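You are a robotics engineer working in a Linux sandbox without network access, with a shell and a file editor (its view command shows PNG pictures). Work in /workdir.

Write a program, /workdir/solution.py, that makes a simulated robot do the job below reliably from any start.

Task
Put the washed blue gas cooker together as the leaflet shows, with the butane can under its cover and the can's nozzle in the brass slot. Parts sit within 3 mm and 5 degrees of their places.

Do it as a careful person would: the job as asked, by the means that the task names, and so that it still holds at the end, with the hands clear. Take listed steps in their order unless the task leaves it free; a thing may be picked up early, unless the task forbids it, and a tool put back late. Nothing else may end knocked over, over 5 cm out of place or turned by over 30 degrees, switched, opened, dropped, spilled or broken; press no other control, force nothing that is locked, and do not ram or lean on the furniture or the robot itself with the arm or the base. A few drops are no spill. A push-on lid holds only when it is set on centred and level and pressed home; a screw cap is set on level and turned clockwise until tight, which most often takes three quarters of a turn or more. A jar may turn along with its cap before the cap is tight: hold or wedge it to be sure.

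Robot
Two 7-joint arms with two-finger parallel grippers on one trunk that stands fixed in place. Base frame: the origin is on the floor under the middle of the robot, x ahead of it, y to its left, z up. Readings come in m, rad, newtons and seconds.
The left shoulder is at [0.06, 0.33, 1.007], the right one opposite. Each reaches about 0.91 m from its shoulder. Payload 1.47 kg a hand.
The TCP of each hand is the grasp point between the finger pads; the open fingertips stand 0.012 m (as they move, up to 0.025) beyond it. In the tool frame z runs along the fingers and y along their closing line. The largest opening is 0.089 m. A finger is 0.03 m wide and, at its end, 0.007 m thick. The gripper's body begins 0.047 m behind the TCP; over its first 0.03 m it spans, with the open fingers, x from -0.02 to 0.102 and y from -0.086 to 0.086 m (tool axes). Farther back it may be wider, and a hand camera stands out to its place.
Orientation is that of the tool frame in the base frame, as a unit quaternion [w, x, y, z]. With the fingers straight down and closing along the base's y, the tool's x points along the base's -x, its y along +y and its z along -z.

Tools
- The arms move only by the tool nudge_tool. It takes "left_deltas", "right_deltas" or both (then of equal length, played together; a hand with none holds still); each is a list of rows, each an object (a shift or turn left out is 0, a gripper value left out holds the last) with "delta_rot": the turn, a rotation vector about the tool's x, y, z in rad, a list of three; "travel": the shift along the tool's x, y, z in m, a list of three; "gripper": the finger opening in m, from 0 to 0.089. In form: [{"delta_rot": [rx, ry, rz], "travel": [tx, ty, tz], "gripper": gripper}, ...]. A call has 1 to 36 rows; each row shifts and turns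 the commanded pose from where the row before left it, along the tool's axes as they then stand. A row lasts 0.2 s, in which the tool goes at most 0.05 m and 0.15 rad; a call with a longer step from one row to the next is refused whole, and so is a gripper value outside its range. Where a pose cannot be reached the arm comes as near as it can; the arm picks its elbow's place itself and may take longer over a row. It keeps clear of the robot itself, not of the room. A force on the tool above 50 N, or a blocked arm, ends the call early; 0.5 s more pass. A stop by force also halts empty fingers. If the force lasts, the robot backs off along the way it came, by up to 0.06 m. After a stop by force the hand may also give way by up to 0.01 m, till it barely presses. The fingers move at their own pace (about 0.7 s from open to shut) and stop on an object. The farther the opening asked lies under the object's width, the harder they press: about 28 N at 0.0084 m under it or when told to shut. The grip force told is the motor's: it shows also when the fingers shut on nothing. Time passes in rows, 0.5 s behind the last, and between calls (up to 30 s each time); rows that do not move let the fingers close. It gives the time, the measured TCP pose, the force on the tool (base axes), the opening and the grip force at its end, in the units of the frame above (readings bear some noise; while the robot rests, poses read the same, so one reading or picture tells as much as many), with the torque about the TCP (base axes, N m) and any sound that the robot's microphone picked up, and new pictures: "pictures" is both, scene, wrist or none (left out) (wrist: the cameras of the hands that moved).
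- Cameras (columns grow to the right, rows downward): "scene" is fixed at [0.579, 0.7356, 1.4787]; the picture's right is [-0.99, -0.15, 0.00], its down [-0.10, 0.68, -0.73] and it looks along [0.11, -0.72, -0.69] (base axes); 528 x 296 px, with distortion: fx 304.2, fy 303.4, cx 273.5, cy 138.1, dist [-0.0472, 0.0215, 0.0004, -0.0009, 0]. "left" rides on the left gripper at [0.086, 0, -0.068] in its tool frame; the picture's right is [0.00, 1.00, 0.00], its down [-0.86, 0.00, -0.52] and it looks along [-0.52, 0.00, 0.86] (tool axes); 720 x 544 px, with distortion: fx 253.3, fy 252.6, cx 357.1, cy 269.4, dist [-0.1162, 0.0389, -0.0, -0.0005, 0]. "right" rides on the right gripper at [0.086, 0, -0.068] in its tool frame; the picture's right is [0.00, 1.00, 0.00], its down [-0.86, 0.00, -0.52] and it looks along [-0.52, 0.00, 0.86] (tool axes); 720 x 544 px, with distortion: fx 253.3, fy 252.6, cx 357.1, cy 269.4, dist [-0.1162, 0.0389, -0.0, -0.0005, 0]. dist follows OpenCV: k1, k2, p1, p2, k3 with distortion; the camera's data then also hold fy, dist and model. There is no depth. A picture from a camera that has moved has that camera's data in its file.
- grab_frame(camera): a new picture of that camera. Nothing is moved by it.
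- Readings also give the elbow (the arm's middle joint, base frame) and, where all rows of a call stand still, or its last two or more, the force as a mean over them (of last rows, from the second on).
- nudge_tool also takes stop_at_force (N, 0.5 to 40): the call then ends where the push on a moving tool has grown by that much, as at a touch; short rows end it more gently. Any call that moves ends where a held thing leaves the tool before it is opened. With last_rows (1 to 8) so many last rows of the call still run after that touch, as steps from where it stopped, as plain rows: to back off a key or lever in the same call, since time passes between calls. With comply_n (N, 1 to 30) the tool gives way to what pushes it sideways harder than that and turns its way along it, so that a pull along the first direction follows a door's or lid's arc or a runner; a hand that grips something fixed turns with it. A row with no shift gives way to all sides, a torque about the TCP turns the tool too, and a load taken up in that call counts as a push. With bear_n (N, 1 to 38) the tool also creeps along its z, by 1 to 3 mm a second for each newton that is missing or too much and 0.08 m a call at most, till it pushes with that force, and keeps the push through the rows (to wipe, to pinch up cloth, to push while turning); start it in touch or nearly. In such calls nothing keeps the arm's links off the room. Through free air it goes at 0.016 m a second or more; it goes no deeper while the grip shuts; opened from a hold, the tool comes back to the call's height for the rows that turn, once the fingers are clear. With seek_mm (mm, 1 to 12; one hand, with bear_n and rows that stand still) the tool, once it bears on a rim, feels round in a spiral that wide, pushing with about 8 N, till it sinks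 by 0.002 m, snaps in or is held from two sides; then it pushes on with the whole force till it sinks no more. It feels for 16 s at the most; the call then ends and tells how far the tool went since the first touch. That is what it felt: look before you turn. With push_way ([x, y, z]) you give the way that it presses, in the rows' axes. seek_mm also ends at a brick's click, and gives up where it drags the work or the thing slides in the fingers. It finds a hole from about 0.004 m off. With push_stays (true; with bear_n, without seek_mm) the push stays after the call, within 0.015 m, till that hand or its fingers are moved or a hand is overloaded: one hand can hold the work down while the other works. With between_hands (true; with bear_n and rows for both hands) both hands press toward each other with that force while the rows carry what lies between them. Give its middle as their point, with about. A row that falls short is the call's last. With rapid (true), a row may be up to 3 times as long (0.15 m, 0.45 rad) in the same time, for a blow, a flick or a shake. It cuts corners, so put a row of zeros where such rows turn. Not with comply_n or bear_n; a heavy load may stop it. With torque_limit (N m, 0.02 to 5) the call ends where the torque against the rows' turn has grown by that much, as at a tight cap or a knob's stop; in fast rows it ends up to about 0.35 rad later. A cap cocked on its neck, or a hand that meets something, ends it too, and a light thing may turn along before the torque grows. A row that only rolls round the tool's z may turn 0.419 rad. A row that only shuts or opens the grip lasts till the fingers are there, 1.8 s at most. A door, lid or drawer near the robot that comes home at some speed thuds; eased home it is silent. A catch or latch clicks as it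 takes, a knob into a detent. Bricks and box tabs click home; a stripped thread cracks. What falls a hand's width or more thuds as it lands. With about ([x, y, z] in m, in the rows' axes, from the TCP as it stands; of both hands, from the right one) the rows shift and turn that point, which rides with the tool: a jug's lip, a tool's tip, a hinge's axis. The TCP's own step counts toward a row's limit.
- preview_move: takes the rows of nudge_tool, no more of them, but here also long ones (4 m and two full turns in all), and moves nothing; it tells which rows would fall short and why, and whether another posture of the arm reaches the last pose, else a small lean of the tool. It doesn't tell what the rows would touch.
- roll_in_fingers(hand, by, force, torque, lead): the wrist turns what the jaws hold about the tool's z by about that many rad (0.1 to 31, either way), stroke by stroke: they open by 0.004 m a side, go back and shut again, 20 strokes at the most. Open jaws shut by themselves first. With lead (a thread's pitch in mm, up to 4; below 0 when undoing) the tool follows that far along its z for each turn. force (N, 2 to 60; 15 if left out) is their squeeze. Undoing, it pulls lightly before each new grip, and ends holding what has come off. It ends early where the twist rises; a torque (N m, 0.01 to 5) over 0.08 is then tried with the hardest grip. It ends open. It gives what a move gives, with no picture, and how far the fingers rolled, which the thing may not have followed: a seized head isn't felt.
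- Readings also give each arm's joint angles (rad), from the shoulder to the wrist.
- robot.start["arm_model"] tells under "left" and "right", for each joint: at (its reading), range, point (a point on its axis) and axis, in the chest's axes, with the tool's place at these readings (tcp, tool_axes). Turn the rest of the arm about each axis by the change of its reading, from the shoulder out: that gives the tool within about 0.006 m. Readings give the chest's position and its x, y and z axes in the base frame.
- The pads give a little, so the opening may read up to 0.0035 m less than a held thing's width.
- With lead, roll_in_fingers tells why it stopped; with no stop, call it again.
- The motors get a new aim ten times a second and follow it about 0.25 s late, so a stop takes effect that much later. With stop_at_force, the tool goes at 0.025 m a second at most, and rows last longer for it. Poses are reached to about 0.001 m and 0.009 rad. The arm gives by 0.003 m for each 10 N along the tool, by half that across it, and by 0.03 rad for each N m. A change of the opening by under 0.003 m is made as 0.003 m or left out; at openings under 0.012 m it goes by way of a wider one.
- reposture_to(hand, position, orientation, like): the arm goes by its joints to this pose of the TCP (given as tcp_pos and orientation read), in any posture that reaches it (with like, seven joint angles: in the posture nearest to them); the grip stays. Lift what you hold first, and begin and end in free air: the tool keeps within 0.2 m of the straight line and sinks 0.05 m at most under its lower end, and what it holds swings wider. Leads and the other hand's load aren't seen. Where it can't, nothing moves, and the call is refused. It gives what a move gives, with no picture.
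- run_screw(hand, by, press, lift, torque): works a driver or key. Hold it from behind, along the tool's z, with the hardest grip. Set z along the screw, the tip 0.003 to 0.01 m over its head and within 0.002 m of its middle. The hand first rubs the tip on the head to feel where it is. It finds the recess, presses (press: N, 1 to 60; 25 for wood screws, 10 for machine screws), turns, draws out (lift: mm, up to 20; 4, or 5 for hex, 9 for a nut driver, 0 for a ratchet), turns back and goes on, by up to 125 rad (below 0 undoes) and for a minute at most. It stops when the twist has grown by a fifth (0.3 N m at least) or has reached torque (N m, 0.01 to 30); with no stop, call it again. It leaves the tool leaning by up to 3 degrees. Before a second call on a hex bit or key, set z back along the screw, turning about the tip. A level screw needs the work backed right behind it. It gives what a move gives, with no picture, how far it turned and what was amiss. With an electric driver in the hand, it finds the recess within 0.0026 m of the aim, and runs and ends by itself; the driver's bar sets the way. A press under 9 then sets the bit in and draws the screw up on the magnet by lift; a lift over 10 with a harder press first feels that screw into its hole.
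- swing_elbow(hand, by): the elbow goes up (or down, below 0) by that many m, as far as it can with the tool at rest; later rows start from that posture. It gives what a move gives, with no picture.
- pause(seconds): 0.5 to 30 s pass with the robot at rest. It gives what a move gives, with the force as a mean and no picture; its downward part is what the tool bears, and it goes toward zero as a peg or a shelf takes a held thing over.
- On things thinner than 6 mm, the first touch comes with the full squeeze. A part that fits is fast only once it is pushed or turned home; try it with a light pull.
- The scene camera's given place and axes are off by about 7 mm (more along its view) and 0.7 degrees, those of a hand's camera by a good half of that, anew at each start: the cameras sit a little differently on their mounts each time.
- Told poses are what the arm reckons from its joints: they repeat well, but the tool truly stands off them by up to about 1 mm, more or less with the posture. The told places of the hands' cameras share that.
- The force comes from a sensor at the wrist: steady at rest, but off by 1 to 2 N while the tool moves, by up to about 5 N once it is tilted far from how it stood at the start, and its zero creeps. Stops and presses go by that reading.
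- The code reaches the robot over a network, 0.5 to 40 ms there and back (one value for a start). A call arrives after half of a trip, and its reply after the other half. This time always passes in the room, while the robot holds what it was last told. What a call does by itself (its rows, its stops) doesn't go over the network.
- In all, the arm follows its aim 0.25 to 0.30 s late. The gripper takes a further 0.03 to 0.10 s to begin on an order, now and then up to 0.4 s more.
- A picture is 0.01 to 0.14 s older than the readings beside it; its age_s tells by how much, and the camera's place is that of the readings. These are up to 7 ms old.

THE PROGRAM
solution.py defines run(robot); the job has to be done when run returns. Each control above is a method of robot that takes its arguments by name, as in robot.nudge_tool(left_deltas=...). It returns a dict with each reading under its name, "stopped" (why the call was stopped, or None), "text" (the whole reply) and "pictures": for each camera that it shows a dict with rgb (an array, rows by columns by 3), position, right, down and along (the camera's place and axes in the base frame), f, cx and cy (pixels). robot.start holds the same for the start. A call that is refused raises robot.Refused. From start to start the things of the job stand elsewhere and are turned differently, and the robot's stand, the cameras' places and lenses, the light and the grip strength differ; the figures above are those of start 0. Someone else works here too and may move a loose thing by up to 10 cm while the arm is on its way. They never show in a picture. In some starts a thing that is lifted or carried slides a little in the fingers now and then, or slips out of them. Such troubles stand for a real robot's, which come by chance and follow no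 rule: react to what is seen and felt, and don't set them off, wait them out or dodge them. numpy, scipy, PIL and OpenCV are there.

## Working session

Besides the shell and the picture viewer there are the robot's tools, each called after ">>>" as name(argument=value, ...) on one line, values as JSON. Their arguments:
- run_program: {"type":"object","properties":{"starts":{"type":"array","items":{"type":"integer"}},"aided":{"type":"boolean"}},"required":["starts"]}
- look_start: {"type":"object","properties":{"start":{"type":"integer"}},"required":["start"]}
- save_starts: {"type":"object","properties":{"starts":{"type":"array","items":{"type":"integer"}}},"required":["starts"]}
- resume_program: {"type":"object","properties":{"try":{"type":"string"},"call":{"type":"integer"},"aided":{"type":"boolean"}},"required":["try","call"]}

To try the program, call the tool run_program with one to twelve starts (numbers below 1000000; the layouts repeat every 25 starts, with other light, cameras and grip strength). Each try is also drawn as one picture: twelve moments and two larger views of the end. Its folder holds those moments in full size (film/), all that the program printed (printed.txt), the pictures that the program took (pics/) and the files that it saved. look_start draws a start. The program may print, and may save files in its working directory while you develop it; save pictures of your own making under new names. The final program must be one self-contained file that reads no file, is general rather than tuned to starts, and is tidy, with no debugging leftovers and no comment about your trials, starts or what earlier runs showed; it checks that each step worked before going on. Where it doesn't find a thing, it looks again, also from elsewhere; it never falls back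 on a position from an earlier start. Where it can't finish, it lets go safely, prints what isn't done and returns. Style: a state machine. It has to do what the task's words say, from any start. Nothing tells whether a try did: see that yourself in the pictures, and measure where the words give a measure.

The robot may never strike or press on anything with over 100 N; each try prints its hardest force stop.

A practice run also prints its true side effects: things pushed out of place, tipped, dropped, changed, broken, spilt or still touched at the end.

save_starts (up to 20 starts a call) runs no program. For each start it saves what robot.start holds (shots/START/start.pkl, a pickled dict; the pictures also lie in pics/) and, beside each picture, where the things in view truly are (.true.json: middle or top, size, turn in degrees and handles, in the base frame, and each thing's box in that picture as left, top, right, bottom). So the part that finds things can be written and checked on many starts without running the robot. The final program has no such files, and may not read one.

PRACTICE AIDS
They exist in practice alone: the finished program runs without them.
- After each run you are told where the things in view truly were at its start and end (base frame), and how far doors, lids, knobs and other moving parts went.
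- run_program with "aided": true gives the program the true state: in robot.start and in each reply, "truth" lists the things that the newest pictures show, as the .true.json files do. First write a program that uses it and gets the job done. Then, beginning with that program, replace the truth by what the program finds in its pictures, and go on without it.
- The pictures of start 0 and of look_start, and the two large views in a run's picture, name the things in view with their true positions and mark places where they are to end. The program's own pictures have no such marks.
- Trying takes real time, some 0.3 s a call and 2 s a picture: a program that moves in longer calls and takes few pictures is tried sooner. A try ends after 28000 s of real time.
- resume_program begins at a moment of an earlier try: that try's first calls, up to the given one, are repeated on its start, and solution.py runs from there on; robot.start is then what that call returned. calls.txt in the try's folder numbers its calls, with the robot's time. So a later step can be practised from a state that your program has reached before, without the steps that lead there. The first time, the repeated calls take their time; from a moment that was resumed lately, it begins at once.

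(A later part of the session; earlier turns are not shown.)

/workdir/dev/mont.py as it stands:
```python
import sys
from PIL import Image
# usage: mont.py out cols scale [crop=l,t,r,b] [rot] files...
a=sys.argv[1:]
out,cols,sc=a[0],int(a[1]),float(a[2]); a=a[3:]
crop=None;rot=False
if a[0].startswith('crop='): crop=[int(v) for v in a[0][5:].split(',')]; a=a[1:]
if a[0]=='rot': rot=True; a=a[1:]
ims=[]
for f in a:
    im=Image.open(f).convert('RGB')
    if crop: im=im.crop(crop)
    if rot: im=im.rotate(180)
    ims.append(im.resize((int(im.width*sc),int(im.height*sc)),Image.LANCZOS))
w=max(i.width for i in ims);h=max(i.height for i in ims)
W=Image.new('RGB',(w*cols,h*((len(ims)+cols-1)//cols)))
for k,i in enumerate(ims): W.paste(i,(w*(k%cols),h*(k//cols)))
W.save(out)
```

```bash
cd /workdir && cat src/i_job.py
```

```text
# ------------------------------------------------------------------------------------- the state machine

SEARCH_ORDER = (BODY, COVER, CAN, PAN, SUPPORT, RING, CAP, CUP)
MOST_STEPS, MOST_GRASPS, MOST_SEARCHES = 600, 12, 5
MOST_INSERTIONS, MOST_LOCATINGS, MOST_SETBACKS = 4, 4, 4    # in one hold of a part
ABOVE_ALL, HAND_RADIUS = 0.21, 0.11
WIDE_SWING = 0.9


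class State(enum.Enum):
    """Each state is carried out by the method of Job that bears its name, and that returns the next state."""
    SURVEY, SEARCH, PLAN, APPROACH, GRASP, DRAG, LIFT, HAND_OVER, CARRY, LOCATE = range(10)
    ALIGN, INSERT, RELEASE, INSPECT, PUT_ASIDE, RECOVER, REVIEW, GIVE_UP, END = range(10, 19)


def centred(tool, pick):
    """The tool's pose, moved along its closing line to the middle of the pick: the pads centre what they take."""
    return tool @ pose(Y * (inverse(tool) @ pick)[1, 3])


class Job:
    def __init__(self, robot):
        self.arms = {hand: Arm(robot, hand) for hand in ("left", "right")}
        self.planner = Planner({hand: Chain(robot.start, hand) for hand in self.arms})
        self.world = World()
        self.task = None      # the transfer in hand
        self.held = None      # the pose of the held part in the tool's frame
        self.turn = None      # in which of its like turns the held part is to be put down
        self.origin = None    # where the held part was taken from
        self.glimpses = []    # the latest views of the part that is to be taken next
        self.missing = {}     # the things that are lost, and the points where they were last seen
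        self.shunned = collections.defaultdict(list)
        self.grasps, self.searches, self.doubts = (collections.Counter() for _ in range(3))
        self.insertions = self.locatings = self.setbacks = 0

    def run(self):
        state, steps = State.SURVEY, 0
        while state is not State.END:
            steps += 1
            if steps > MOST_STEPS or self.setbacks > 2 * MOST_SETBACKS:
                state = State.GIVE_UP
            try:
                state = self.carry_out(state)
            except Exception as setback:    # whatever went wrong, the hands have to be freed and the scene looked at
                print(f"Setback in {state.name}: {setback}.")
                self.setbacks += 1
                if isinstance(setback, Slip):
                    self.lose_part()
                elif self.task:
                    self.shunned[self.part].append(self.task.pick)
                state = State.END if state is State.GIVE_UP else State.RECOVER

    def carry_out(self, state):
        return getattr(self, state.name.lower())()

    # ---- moving

    @property
    def arm(self):
        return self.arms[self.task.hand]

    @property
    def part(self):
        return self.task.part

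    @property
    def deck(self):
        return apply(self.world.poses[BODY], Z * DECK * MM)

    @property
    def target(self):
        """The pose in which the held part is to end."""
        return (self.world.seat(self.part) if self.task.spot is None else self.task.spot) @ self.turn

    def load(self, arm):
        """Points all over what the arm holds, in its tool's frame."""
        return part_balls(self.part, self.held) if self.holds(arm) else np.zeros((1, 4))

    def holds(self, arm):
        return self.held is not None and arm is self.arm

    def tool_at(self, height, aside=0.0):
        """The tool's pose that has the held part at a height over its target."""
        return shifted(self.target @ inverse(self.held), Z * height + aside)

    def still_over_target(self, height):
        distance, angle = gap(self.arm.pose, self.tool_at(height))
        return distance < 8 * MM and angle < 8 * DEG

    def hop(self, arm, goal):
        """Goes by the joints into the easiest posture for the goal, where there is one."""
        (joints,), (strain,) = self.planner.chains[arm.hand].postures([goal])
        if np.isfinite(strain):
            arm.reposture(goal, joints)

    def glide(self, arm, goal, joints, beside=()):
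        """Takes a hand and its load to the goal in straight lines, over all that is in the way.  False if it cannot."""
        spheres = np.vstack([hand_balls(round(arm.opening, 3)), self.load(arm)])
        obstacles = [*self.world.obstacles(), *beside]
        routes = self.planner.routes(arm.hand, arm.aim, arm.joints, goal, joints, spheres, obstacles)
        for legs in itertools.islice(routes, 3):
            if arm.can_follow(sum(legs, [])):
                for leg in legs:
                    if max(gap(arm.aim, leg[-1])) > 2 * MM:
                        arm.move(leg, LOADED_STEP if self.holds(arm) else FREE_STEP)
                return True
        return False

    def travel(self, arm, goal, beside=()):
        """Takes a hand to the goal.  The other arm makes room first, unless it is among the obstacles beside.
        Long straight moves wind the arm up, so an empty hand makes its wide swings by the joints, high up."""
        for other in self.arms.values():
            if other is not arm and goal is not arm.parking and not beside and not other.parked:
                self.travel(other, other.parking)
        joints = self.planner.chains[arm.hand].easiest(goal)
        near = np.abs(joints - arm.joints)[:5].max() < WIDE_SWING
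        if (near or beside or self.holds(arm)) and self.glide(arm, goal, joints, beside):
            return
        high = self.world.table + ABOVE_ALL + max(np.linalg.norm(self.load(arm)[:, :3], axis=1).max(), HAND_RADIUS)
        gate = functools.partial(self.planner.gate, self.world, arm.hand, high)
        if not beside and (arm.pose[2, 3] > high or self.glide(arm, *gate(arm.aim, arm.joints))):
            arm.reposture(*gate(goal, joints))
        if not self.glide(arm, goal, joints, beside):
            raise NoWay("there is no clear way")

    def withdraw(self, arm, height):
        """Raises the hand, an empty one along its pads; at the end of its reach it comes in toward the shoulder."""
        closing = arm.aim[:3, 1] * (self.held is None)
        top = shifted(arm.aim, unit(Z - closing * closing[2]) * height)
        if arm.follow([top], NEAR_STEP, stop_at_force=10):
            inward = unit((self.planner.chains[arm.hand].shoulder - top[:3, 3]) * [1, 1, 0])
            arm.follow([shifted(top, inward * 0.3 * (top - arm.pose)[2, 3])], NEAR_STEP, stop_at_force=15)

    def close_on(self, arm, grip):
        """Shuts the fingers, and tells whether they have stopped on something of the right width."""
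        arm.set_fingers(0)
        return -5 * MM < arm.opening - grip.width < 3.5 * MM

    def lower(self, aside):
        """Lowers the held part till it bears on something.  Returns its height over the target."""
        self.arm.follow([self.tool_at(-9 * MM, aside)], TOUCH_STEP, stop_at_force=self.part.push)
        return (self.arm.pose - self.tool_at(0))[2, 3]

    def feel_in(self):
        """Lowers the held part onto its seat.  Where it catches, it is tried again a little aside: the cover along its
        length till its ends are over the blocks, else the way it is pushed, or in a spiral.  Returns its height."""
        arm, part = self.arm, self.part
        arm.rest()
        unloaded, centre, height = arm.force, 0.0, self.lower(0.0)
        for probe, lengthwise in enumerate((-1, -2, -3, 1, -4, 2, -5, 3)):
            if not part.caught * (0.6 if probe < 2 else 1) < height < part.entry + 6 * MM:
                break
            arm.rest()
            here, push = (arm.pose - self.tool_at(height))[:3, 3], (arm.force - unloaded) * [1, 1, 0]
            if part is COVER and height > part.entry / 2:
                aside = centre = self.world.poses[BODY][:3, 1] * lengthwise * 1.3 * MM
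            elif np.linalg.norm(push) > 0.7:
                aside = here + unit(push) * 0.8 * MM
            else:
                radius = math.sqrt(probe * self.insertions) * 0.75 * MM
                aside = centre + rot(Z * 2.4 * (probe + 8 * self.insertions)) @ X * radius
            arm.follow([self.tool_at(height + 1.5 * MM, way) for way in (here, aside)], TOUCH_STEP, stop_at_force=6)
            height = self.lower(aside)
        return height

    # ---- looking

    def look(self, arm):
        """A picture from a hand.  If that holds a part, the picture also tells how the part sits in it."""
        view = arm.look()
        if self.holds(arm):
            fit = fit_held(self.part, self.held, self.world, view)
            if arm.opening < max(self.task.grip.width - 8 * MM, 1.5 * MM) and fit.merit < 0.5:
                raise Slip(f"the {self.part.name} is not in the hand")
            if fit.merit > (0.45 if fit.dazzled else 0.25):
                self.held = inverse(view.tool) @ fit.pose
            view.add_screen(self.part.shape, view.tool @ self.held)
        return view

    def look_at(self, point, distance, count):
        """Pictures of a point from different sides, taken by the loaded hand if there is one."""
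        arms = list(self.arms.values()) if self.held is None else [self.arm]
        hands, load, views = {arm.hand: 25 * arm.glare for arm in arms}, self.load(arms[0]), []
        for hand, tool in self.planner.viewpoints(self.world, hands, load, point, distance + load[:, 2].max()):
            with contextlib.suppress(NoWay):
                self.travel(self.arms[hand], tool)
                views.append(self.look(self.arms[hand]))
            if len(views) == count:
                break
        return views

    def look_at_seat(self, part):
        return self.look_at(apply(self.world.seat(part), part.shape.middle), 0.17, 2)

    def verify(self, thing, views, spans=(4, 2)):
        """The thing's fit right where it is thought to be."""
        return fit_pose(self.world.shape(thing), self.world.poses[thing], views, self.world.others(thing), spans, SNUG)

    def note(self, thing, fit):
        """Takes a new sighting into the world, or counts the thing as lost.  Returns how far it has moved."""
        old = self.world.poses.get(thing)
        if fit is None:
            if old is not None:
                self.missing[thing] = apply(old, thing.shape.middle)
                self.world = self.world if thing is BODY else self.world.without(thing)
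            return np.inf
        self.missing.pop(thing, None)
        self.world = self.world.with_part(thing, fit.pose)
        strayed = np.inf if old is None else gap(old, fit.pose)[0]
        if thing is BODY and strayed > 6 * MM:
            self.world.stance = fit.pose
        return strayed

    def track(self, thing, views):
        return self.note(thing, refind(thing, self.world, views)) if views else 0.0

    def cooker_in_doubt(self, view):
        """Measures the cooker in a picture of the loaded hand.  True if it may not be where it was."""
        fit = fit_cooker(self.world, [view])
        if fit.score > 0.45 and gap(fit.pose, self.world.poses[BODY])[0] < 3.5 * MM:
            self.note(BODY, fit)
            return False
        return self.locatings < MOST_LOCATINGS

    def refresh(self, views, but=None):
        """Finds anew each loose thing that the views show not to be where it was.  True if there was one."""
        changed = False
        for thing in SEARCH_ORDER:
            if thing is not but and thing in self.world.poses and thing not in self.world.seated:
                fit = self.verify(thing, views)
                if fit.seen > 40 and fit.score < 0.25 and not fit.dazzled:
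                    changed |= self.track(thing, views) > 5 * MM
        return changed

    def lose_part(self):
        if self.held is not None:
            x, y, _ = apply(self.arm.pose @ self.held, self.part.shape.middle)
            self.missing[self.part] = np.array([x, y, self.world.ground(np.array([x, y])) + 0.01])
            self.held = None

    def seating_error(self, part, views):
        """The part's fit on the cooker, and its miss as a share of what is allowed."""
        seat, others = self.world.seat(part), self.world.others(part)
        T = self.world.poses.get(part, seat)
        level = min(seat @ part.turns, key=lambda turned: gap(turned, T)[1])
        free = max((fit_pose(part.shape, shifted(level, Z * h * MM), views, others, slack=[5 * MM] * 3 + [0.1] * 3)
                    for h in (0, 5, 12)), key=lambda fit: fit.merit)
        fit = fit_pose(part.shape, level, views, others, slack=ON_THE_FLAT, axes=self.world.poses[BODY][:3, :3])
        fit = fit if fit.score > free.score - 0.08 else free
        distance = np.linalg.norm(apply(fit.pose, part.shape.middle) - apply(seat, part.shape.middle))
        angle = angle_between(fit.pose[:3, 2], seat[:3, 2]) if part.round else gap(fit.pose, level)[1]
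        return fit, max(distance / (2.8 * MM), angle / (4 * DEG)) if fit.sure else np.inf

    def accept(self, part, views, least_score=0.5):
        """Counts the part as seated if the views bear that out."""
        fit, error = self.seating_error(part, views)
        seated = error < 1 and fit.score > least_score
        if seated:
            self.note(part, fit)
            self.world.set_seated([*self.world.seated, part])
            print(f"The {part.name} is in place.")
        return fit, seated

    def dropped_in(self, thing, views, least_score=0.5):
        """True if a part that was handled and lost seems to be in its seat, and a close look bears that out."""
        if thing is BODY or not self.grasps[thing] or self.seating_error(thing, views)[1] > 1:
            return False
        return self.accept(thing, self.look_at_seat(thing), least_score)[1]

    # ---- states

    def survey(self):
        """Looks over the table with both hands, and finds the board, the cooker and its parts."""
        views, wider = [], 0.06 * self.searches[BOARD]
        self.searches[BOARD] += 1
        self.hop(self.arms["right"], self.arms["right"].parking)
        for arm in self.arms.values():
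            mine = []
            for y, azimuth, lean in ((0.36, 10, 15), (0.02, -60, 10), (0.16, 50, 20)):
                point = np.array([0.62, arm.side * y, WORKTOP])
                self.hop(arm, gaze(point, 0.33 + wider, (180 + arm.side * azimuth) * DEG, lean * DEG))
                mine.append(self.look(arm))
            self.hop(arm, arm.parking)
            align_lens(arm.lens, mine)
            views += mine
        board = find_board(views)
        if board is None:
            return State.SURVEY if self.searches[BOARD] < MOST_SEARCHES else State.GIVE_UP
        self.world.poses[BOARD], self.missing = board, dict.fromkeys(SEARCH_ORDER, board[:3, 3])
        for thing in SEARCH_ORDER:
            self.note(thing, find(thing, self.world, views))
            if thing in (BODY, SEARCH_ORDER[-1]):
                calibrate(self.world, views)
        self.world.stance = self.world.poses.get(BODY)
        return State.PLAN

    def search(self):
        """Looks for a lost thing: first round where it was last seen, then all along the board.
        A weak find of a part counts only if no better one turns up."""
        thing = min(self.missing, key=lambda thing: (self.searches[thing], SEARCH_ORDER.index(thing)))
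        self.searches[thing] += 1
        board, views, weak = self.world.poses[BOARD], [], None
        sweep = [apply(board, (x, y, 0)) for x in (0, -0.14) for y in (0.38, 0.13, -0.13, -0.38)]
        close_by = [self.missing[thing]], 0.2 + 0.04 * self.searches[thing], 3
        falls = (False,) if thing is BODY else (False, True)
        for points, distance, count in (close_by, (sweep[:4], 0.28, 2), (sweep[4:], 0.3, 1)):
            for point in points:
                views += self.look_at(point, distance, count)
            self.refresh(views, but=thing)
            if not self.dropped_in(thing, views):
                fit = best_fit(find(thing, self.world, views, toppled) for toppled in falls)
                if fit and (fit.merit > 0.5 or thing is BODY):
                    self.note(thing, fit)
                weak = weak or fit
            if thing not in self.missing:
                self.searches[thing] = 0
                break
        else:
            if not self.dropped_in(thing, views, least_score=0.4):
                self.note(thing, weak)
        return State.PLAN if self.held is None else State.CARRY

    def plan(self):
        """Chooses what to move next, and how."""
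        world, planner = self.world, self.planner
        left = [part for part in PARTS if part not in world.seated]
        if not left:
            return State.REVIEW
        part, needed = left[0], {BODY, left[0]} & set(self.missing)
        if any(self.searches[thing] >= MOST_SEARCHES for thing in needed) or self.grasps[part] >= MOST_GRASPS:
            return State.GIVE_UP
        if needed or any(not self.searches[thing] for thing in self.missing):
            return State.SEARCH
        self.task = None
        if CUP in left and self.grasps[BODY] < 3:
            beyond = [later for later in left if planner.seat_cost(world, later) > 3.5]
            self.task = beyond and planner.drag(world, beyond)
        if not self.task:
            grasps = planner.grasps(world, part, self.shunned[part])
            self.task = (planner.transfer(world, grasps) or planner.relay(world, part, grasps)
                         or planner.turn_over(world, part, self.shunned[part]))
        if self.task:
            return State.APPROACH
        self.doubts[part] += 1
        self.note(part, None)
        return State.SEARCH if self.doubts[part] < MOST_SEARCHES else State.GIVE_UP

    def approach(self):
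        """Brings the hand before the part and looks whether all is still as it was."""
        arm, part, pick = self.arm, self.part, self.task.pick
        self.travel(arm, pick @ pose(-STANDOFF * Z))
        views = [self.look(arm)]
        there = self.verify(part, views)
        self.glimpses = views + (self.glimpses[:2] if there.score > 0.3 else [])
        strayed = 0 if there.dazzled else self.track(part, self.glimpses)
        if self.refresh(views, but=part) or strayed > 6 * MM:
            return State.PLAN
        tools = self.world.poses[part] @ part.turns @ self.task.grip.tool
        self.task = self.task._replace(pick=min(tools, key=lambda tool: gap(tool, pick)[1]))
        return State.GRASP if gap(self.task.pick, pick)[1] < 10 * DEG else State.PLAN

    def grasp(self):
        """Feels its way in, looks that the part is between the fingers, and shuts them."""
        arm, part, grip, pick = self.arm, self.part, self.task.grip, self.task.pick
        self.grasps[part] += 1
        self.glimpses = []
        arm.set_fingers(grip.wide)
        if not arm.follow([pick @ pose(-Z * d) for d in (STANDOFF - 5 * MM, 25 * MM)], NEAR_STEP, stop_at_force=5):
            arm.follow([pick], 0.003, stop_at_force=5)
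        there = self.verify(part, [self.look(arm)], (8, 4, 2))
        if there.dazzled or there.score > 0.3 and gap(there.pose, self.world.poses[part])[0] < 6 * MM:
            if gap(arm.pose, pick)[0] < 3 * MM and self.close_on(arm, grip):
                if part is BODY:
                    return State.DRAG
                self.origin = self.world.poses.pop(part)
                self.held = inverse(centred(arm.pose, pick)) @ self.origin
                self.insertions = self.locatings = self.setbacks = self.searches[part] = 0
                return State.LIFT
            self.shunned[part].append(pick)
            arm.set_fingers(grip.wide)
        arm.follow([pick @ pose(-STANDOFF * Z)], NEAR_STEP, stop_at_force=10)
        arm.set_fingers(WIDE_OPEN)
        self.track(part, [self.look(arm)])
        return State.PLAN

    def drag(self):
        """Slides the cooker nearer by its post."""
        arm, body, start = self.arm, self.world.poses[BODY], self.arm.aim
        arm.follow([shifted(start, (self.task.spot - body)[:3, 3] * [1, 1, 0])], NEAR_STEP, stop_at_force=25)
        self.world = self.world.with_part(BODY, shifted(body, (arm.pose - start)[:3, 3] * [1, 1, 0]))
        arm.set_fingers(self.task.grip.loose)
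        self.withdraw(arm, 0.08)
        arm.set_fingers(WIDE_OPEN)
        self.track(BODY, [self.look(arm)])
        return State.PLAN

    def lift(self):
        """Raises the part, and looks how it sits in the hand."""
        arm = self.arm
        arm.move([shifted(arm.aim, Z * 0.04)], NEAR_STEP, stop_at_force=15)
        self.look(arm)
        return State.CARRY

    def hand_over(self):
        """Passes the part to the other hand, which takes it from its right side."""
        giver, part = self.arm, self.part
        meeting = self.planner.meeting(self.world, self.task, self.held)
        if not meeting:
            return State.PUT_ASIDE
        offer, task = meeting
        taker, held = self.arms[task.hand], self.held
        self.travel(giver, offer)
        self.look(giver)
        if max(np.divide(gap(held, self.held), (5 * MM, 8 * DEG))) > 1:
            return State.HAND_OVER
        hand = whole_hand(round(giver.opening, 3))
        self.travel(taker, task.pick @ pose(-STANDOFF * Z), [Obstacle(hand, giver.pose, 0, 0)])
        T = giver.pose @ self.held
        fit = fit_pose(part.shape, T, [self.look(taker)], [(hand, giver.pose)], slack=SNUG)
        T = fit.pose if fit.sure else T
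        pick = min(T @ part.turns @ task.grip.tool, key=lambda tool: gap(tool, task.pick)[1])
        taker.set_fingers(task.grip.wide)
        stopped = taker.follow([pick @ pose(-Z * (STANDOFF - 5 * MM)), pick], 0.003, stop_at_force=4)
        if stopped or not self.close_on(taker, task.grip):
            raise Setback(f"the {part.name} was not taken over")
        loose, self.task, self.held = self.task.grip.loose, task, inverse(centred(taker.pose, pick)) @ T
        giver.set_fingers(loose)
        giver.move([giver.aim @ pose(-STANDOFF * Z)], NEAR_STEP)
        giver.set_fingers(WIDE_OPEN)
        self.travel(giver, giver.parking, [Obstacle(whole_hand(round(taker.opening, 3)), taker.pose, 0, 0),
                                           Obstacle(part.shape, T, 0, 0)])
        self.look(taker)
        return State.CARRY

    def carry(self):
        """Takes the part high over its target, and looks whether the cooker is still there."""
        arm, part, task = self.arm, self.part, self.task
        if task.hand_over:
            return State.HAND_OVER
        if task.spot is None and BODY in self.missing:
            return State.SEARCH if self.searches[BODY] < MOST_SEARCHES else State.PUT_ASIDE
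        (tools,), (cost,) = self.planner.places(self.world, task.hand, part, [task.grip], task.spot, self.held)
        if cost.min() > task.cost + 4:
            return State.PUT_ASIDE
        swings = np.abs(self.planner.chains[arm.hand].postures(tools)[0] - arm.joints)[:, 4:].sum(1)
        self.turn = part.turns[np.argmin(cost + 0.1 * swings)]
        self.travel(arm, self.tool_at(part.entry + OVERLOOK))
        view = self.look(arm)
        if task.spot is None and self.cooker_in_doubt(view):
            return State.LOCATE
        return State.ALIGN if self.still_over_target(part.entry + OVERLOOK) else State.CARRY

    def locate(self):
        """Finds the cooker anew from farther off, where the held part hides less of it."""
        self.locatings += 1
        self.track(BODY, self.look_at(self.deck, 0.23, 2))
        return State.CARRY

    def align(self):
        """Close over the seat, measures the part and the cooker in one picture."""
        arm, part = self.arm, self.part
        if self.task.spot is None:
            arm.follow([self.tool_at(part.entry + HOVER)], NEAR_STEP, stop_at_force=5)
            if self.cooker_in_doubt(self.look(arm)):
                return State.LOCATE
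            if not self.still_over_target(part.entry + HOVER):
                self.insertions += 1
                return State.CARRY if self.insertions < MOST_INSERTIONS else State.PUT_ASIDE
        return State.INSERT

    def insert(self):
        """Lowers the part onto its target.  The depth that it reaches tells whether it is in."""
        arm, part, seating = self.arm, self.part, self.task.spot is None
        self.insertions += 1
        arm.follow([self.tool_at(part.entry + 4 * MM if seating else 10 * MM)], NEAR_STEP, stop_at_force=5)
        height = self.feel_in() if seating else self.lower(0.0)
        if -8 * MM < height < part.caught if seating else height < 8 * MM:
            return State.RELEASE
        self.withdraw(arm, max(part.entry + HOVER - height, 5 * MM))
        if not seating or self.insertions >= MOST_INSERTIONS:
            return State.PUT_ASIDE
        return State.LOCATE if self.insertions % 2 else State.ALIGN

    def release(self):
        """Lets go of the part and draws the hand clear."""
        arm, part = self.arm, self.part
        self.world.poses[part], self.held = self.target, None
        arm.set_fingers(self.task.grip.loose)
        self.withdraw(arm, part.entry + OVERLOOK)
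        arm.set_fingers(WIDE_OPEN)
        return State.INSPECT

    def inspect(self):
        """Checks that the part lies as it should, from more sides if the first look leaves a doubt."""
        part, views = self.part, [self.look(self.arm)]
        if self.task.spot is not None:
            self.track(part, views)
            return State.PLAN
        for again in (False, True):
            if again:
                views += self.look_at_seat(part)
            self.track(BODY, views)
            fit, seated = self.accept(part, views)
            if seated:
                return State.PLAN
        self.note(part, fit if fit.merit > 0.45 else None)
        return State.PLAN

    def put_aside(self):
        """Finds a free spot for a part that cannot be seated as it is held: to lie level or else as it hangs."""
        task, part = self.task, self.part
        self.shunned[part].append(task.pick)
        level = [*sorted(free_spots(self.world, part), key=lambda spot: gap(spot, self.origin)[0])[:60], self.origin]
        hanging = pose(rotation=task.pick[:3, :3] @ self.held[:3, :3])
        hanging = shifted(hanging, -apply(hanging, part.shape.middle))
        height = self.world.poses[BOARD][2, 3] - lowest(part, hanging) + 10 * MM
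        askew = [shifted(hanging, [*apply(spot, part.shape.middle)[:2], height]) for spot in level]
        for spot in level + askew:
            if task.spot is None or gap(spot, task.spot)[0] > 0.03:
                cost = self.planner.places(self.world, task.hand, part, [task.grip], spot, self.held)[1].min()
                if cost < 3:
                    self.task = task._replace(cost=cost, spot=spot, hand_over=False)
                    return State.CARRY
        return State.GIVE_UP

    def recover(self):
        """After a setback: frees the hands, and looks at how things stand now."""
        for arm in self.arms.values():
            if not arm.parked and not self.holds(arm):
                arm.set_fingers(min(arm.opening + 0.012, WIDE_OPEN))
                arm.follow([arm.aim @ pose(-0.04 * Z)], NEAR_STEP, stop_at_force=10)
                arm.set_fingers(WIDE_OPEN)
                self.refresh([self.look(arm)])
        if self.held is None:
            return State.PLAN if BOARD in self.world.poses else State.SURVEY
        self.withdraw(self.arm, 0.02)
        self.look(self.arm)
        return State.CARRY if self.setbacks % MOST_SETBACKS else State.PUT_ASIDE

    def review(self):
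        """Looks the finished cooker over and clears the hands."""
        views = self.look_at(self.deck, 0.24, 2)
        self.track(BODY, views)
        for part in (SUPPORT, CAP, COVER):
            fit, error = self.seating_error(part, views)
            if error > 1.6:
                self.world.set_seated(other for other in self.world.seated if other is not part)
                self.note(part, None)
                return State.PLAN
        for arm in self.arms.values():
            self.travel(arm, arm.parking)
        print("The cooker is put together.")
        return State.END

    def give_up(self):
        """Sets down what is held, clears the hands and tells what is not done."""
        print("Not done:", ", ".join(part.name for part in PARTS if part not in self.world.seated) or "the last check")
        if self.held is not None:
            arm = self.arm
            drop = lowest(self.part, arm.pose @ self.held) - self.world.table
            self.held = None
            arm.follow([shifted(arm.aim, -Z * drop)], 0.003, stop_at_force=4)
            arm.set_fingers(self.task.grip.loose)
            self.withdraw(arm, 0.1)
        return State.END


def run(robot):
    Job(robot).run()
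```

```bash
cd /workdir && P=runs/041_start2085/pics; python dev/mont.py v/a.png 3 0.7 $P/211_right.png $P/217_right.png $P/221_right.png $P/231_right.png $P/234_right.png $P/241_right.png $P/248_right.png $P/258_left.png $P/283_right.png; cat dev/sv.py; cat dev/fc.py
```

```text
exec(open('dev/lib.py').read())
from PIL import Image
import re
def truths(s):
    T={}
    for k in range(s%25,1120,25):
        for f in glob.glob(f'shots/{k}/pics/*.true.json'):
            for t in json.load(open(f))['things']: T.setdefault(t['name'],t)
    return {th:T.get(NAMES[k]) for k,th in KEY.items()}
def loader(d):
    L={'left':Lens(),'right':Lens()}
    def V(f):
        p=json.load(open(f[:-4]+'.json')); p['rgb']=np.array(Image.open(f).convert('RGB'))
        return View(p,0.089,L['left' if 'left' in f else 'right'])
    fs=[f for f in sorted(glob.glob(d+'/pics/*.png')) if 'scene' not in f and '/000' not in f]
    return L,V,fs
def survey(d):
    L,V,fs=loader(d); views=[V(f) for f in fs[:6]]
    align_lens(L['left'],views[:3]); align_lens(L['right'],views[3:])
    W=World(); W.poses[BOARD]=find_board(views); res={}
    for t in SEARCH_ORDER:
        if t is CUP: pickle.dump(({k.name:T for k,T in W.poses.items()},{h:l.mount for h,l in L.items()}),open('cache/'+d[5:]+'.pkl','wb'))
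        t0=time.time(); f=find(t,W,views); res[t]=f,time.time()-t0
        if f: W.poses[t]=f.pose
        if t is BODY: calibrate(W,views)
    return res
def cached(d):
    L,V,fs=loader(d); views=[V(f) for f in fs[:6]]
    poses,m=pickle.load(open('cache/'+d[5:]+'.pkl','rb'))
    for h in L: L[h].mount=m[h]
    W=World(); by={t.name:t for t in KEY.values()}; W.poses={by[k]:T for k,T in poses.items()}; W.stance=W.poses[BODY]
    return W,views
def miss(t,f,tr): return np.linalg.norm(apply(f.pose,t.shape.middle)-tr[t]['centre'])/MM
if __name__=='__main__' and sys.argv[0].endswith('sv.py'):
    for d in sys.argv[1:]:
        tr=truths(int(d.split('start')[1])); res=survey(d)
        print(d[5:],' '.join('%s:%s'%(t.name.split()[-1],'NONE' if not f else '%.2f%s'%(f.merit,'' if miss(t,f,tr)<6 else '!%d'%miss(t,f,tr))) for t,(f,_) in res.items() if t is not BODY and (not f or miss(t,f,tr)>6 or f.merit<0.5)),flush=True)
import json,glob,sys
from PIL import Image
exec(''.join(open(f).read() for f in sorted(glob.glob('src/*.py'))))
d=sys.argv[1]+'/pics/'
L={'left':Lens(),'right':Lens()}
def V(f):
    p=json.load(open(f[:-4]+'.json')); p['rgb']=np.array(Image.open(f).convert('RGB'))
    return View(p,0.089,L['left' if 'left' in f else 'right'])
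fs=[f for f in sorted(glob.glob(d+'*.png')) if 'scene' not in f and not f.startswith(d+'000')]
views=[V(f) for f in fs[:6]]
align_lens(L['left'],views[:3]); align_lens(L['right'],views[3:])
W=World(); W.poses[BOARD]=find_board(views)
for t in SEARCH_ORDER:
    f=find(t,W,views)
    if f: W.poses[t]=f.pose
    print(t.name,f and ('%.2f'%f.merit,apply(f.pose,t.shape.middle).round(3),round(tilt(f.pose)/DEG)))
    if t in (BODY,SEARCH_ORDER[-1]): calibrate(W,views)
W.stance=W.poses[BODY]
```

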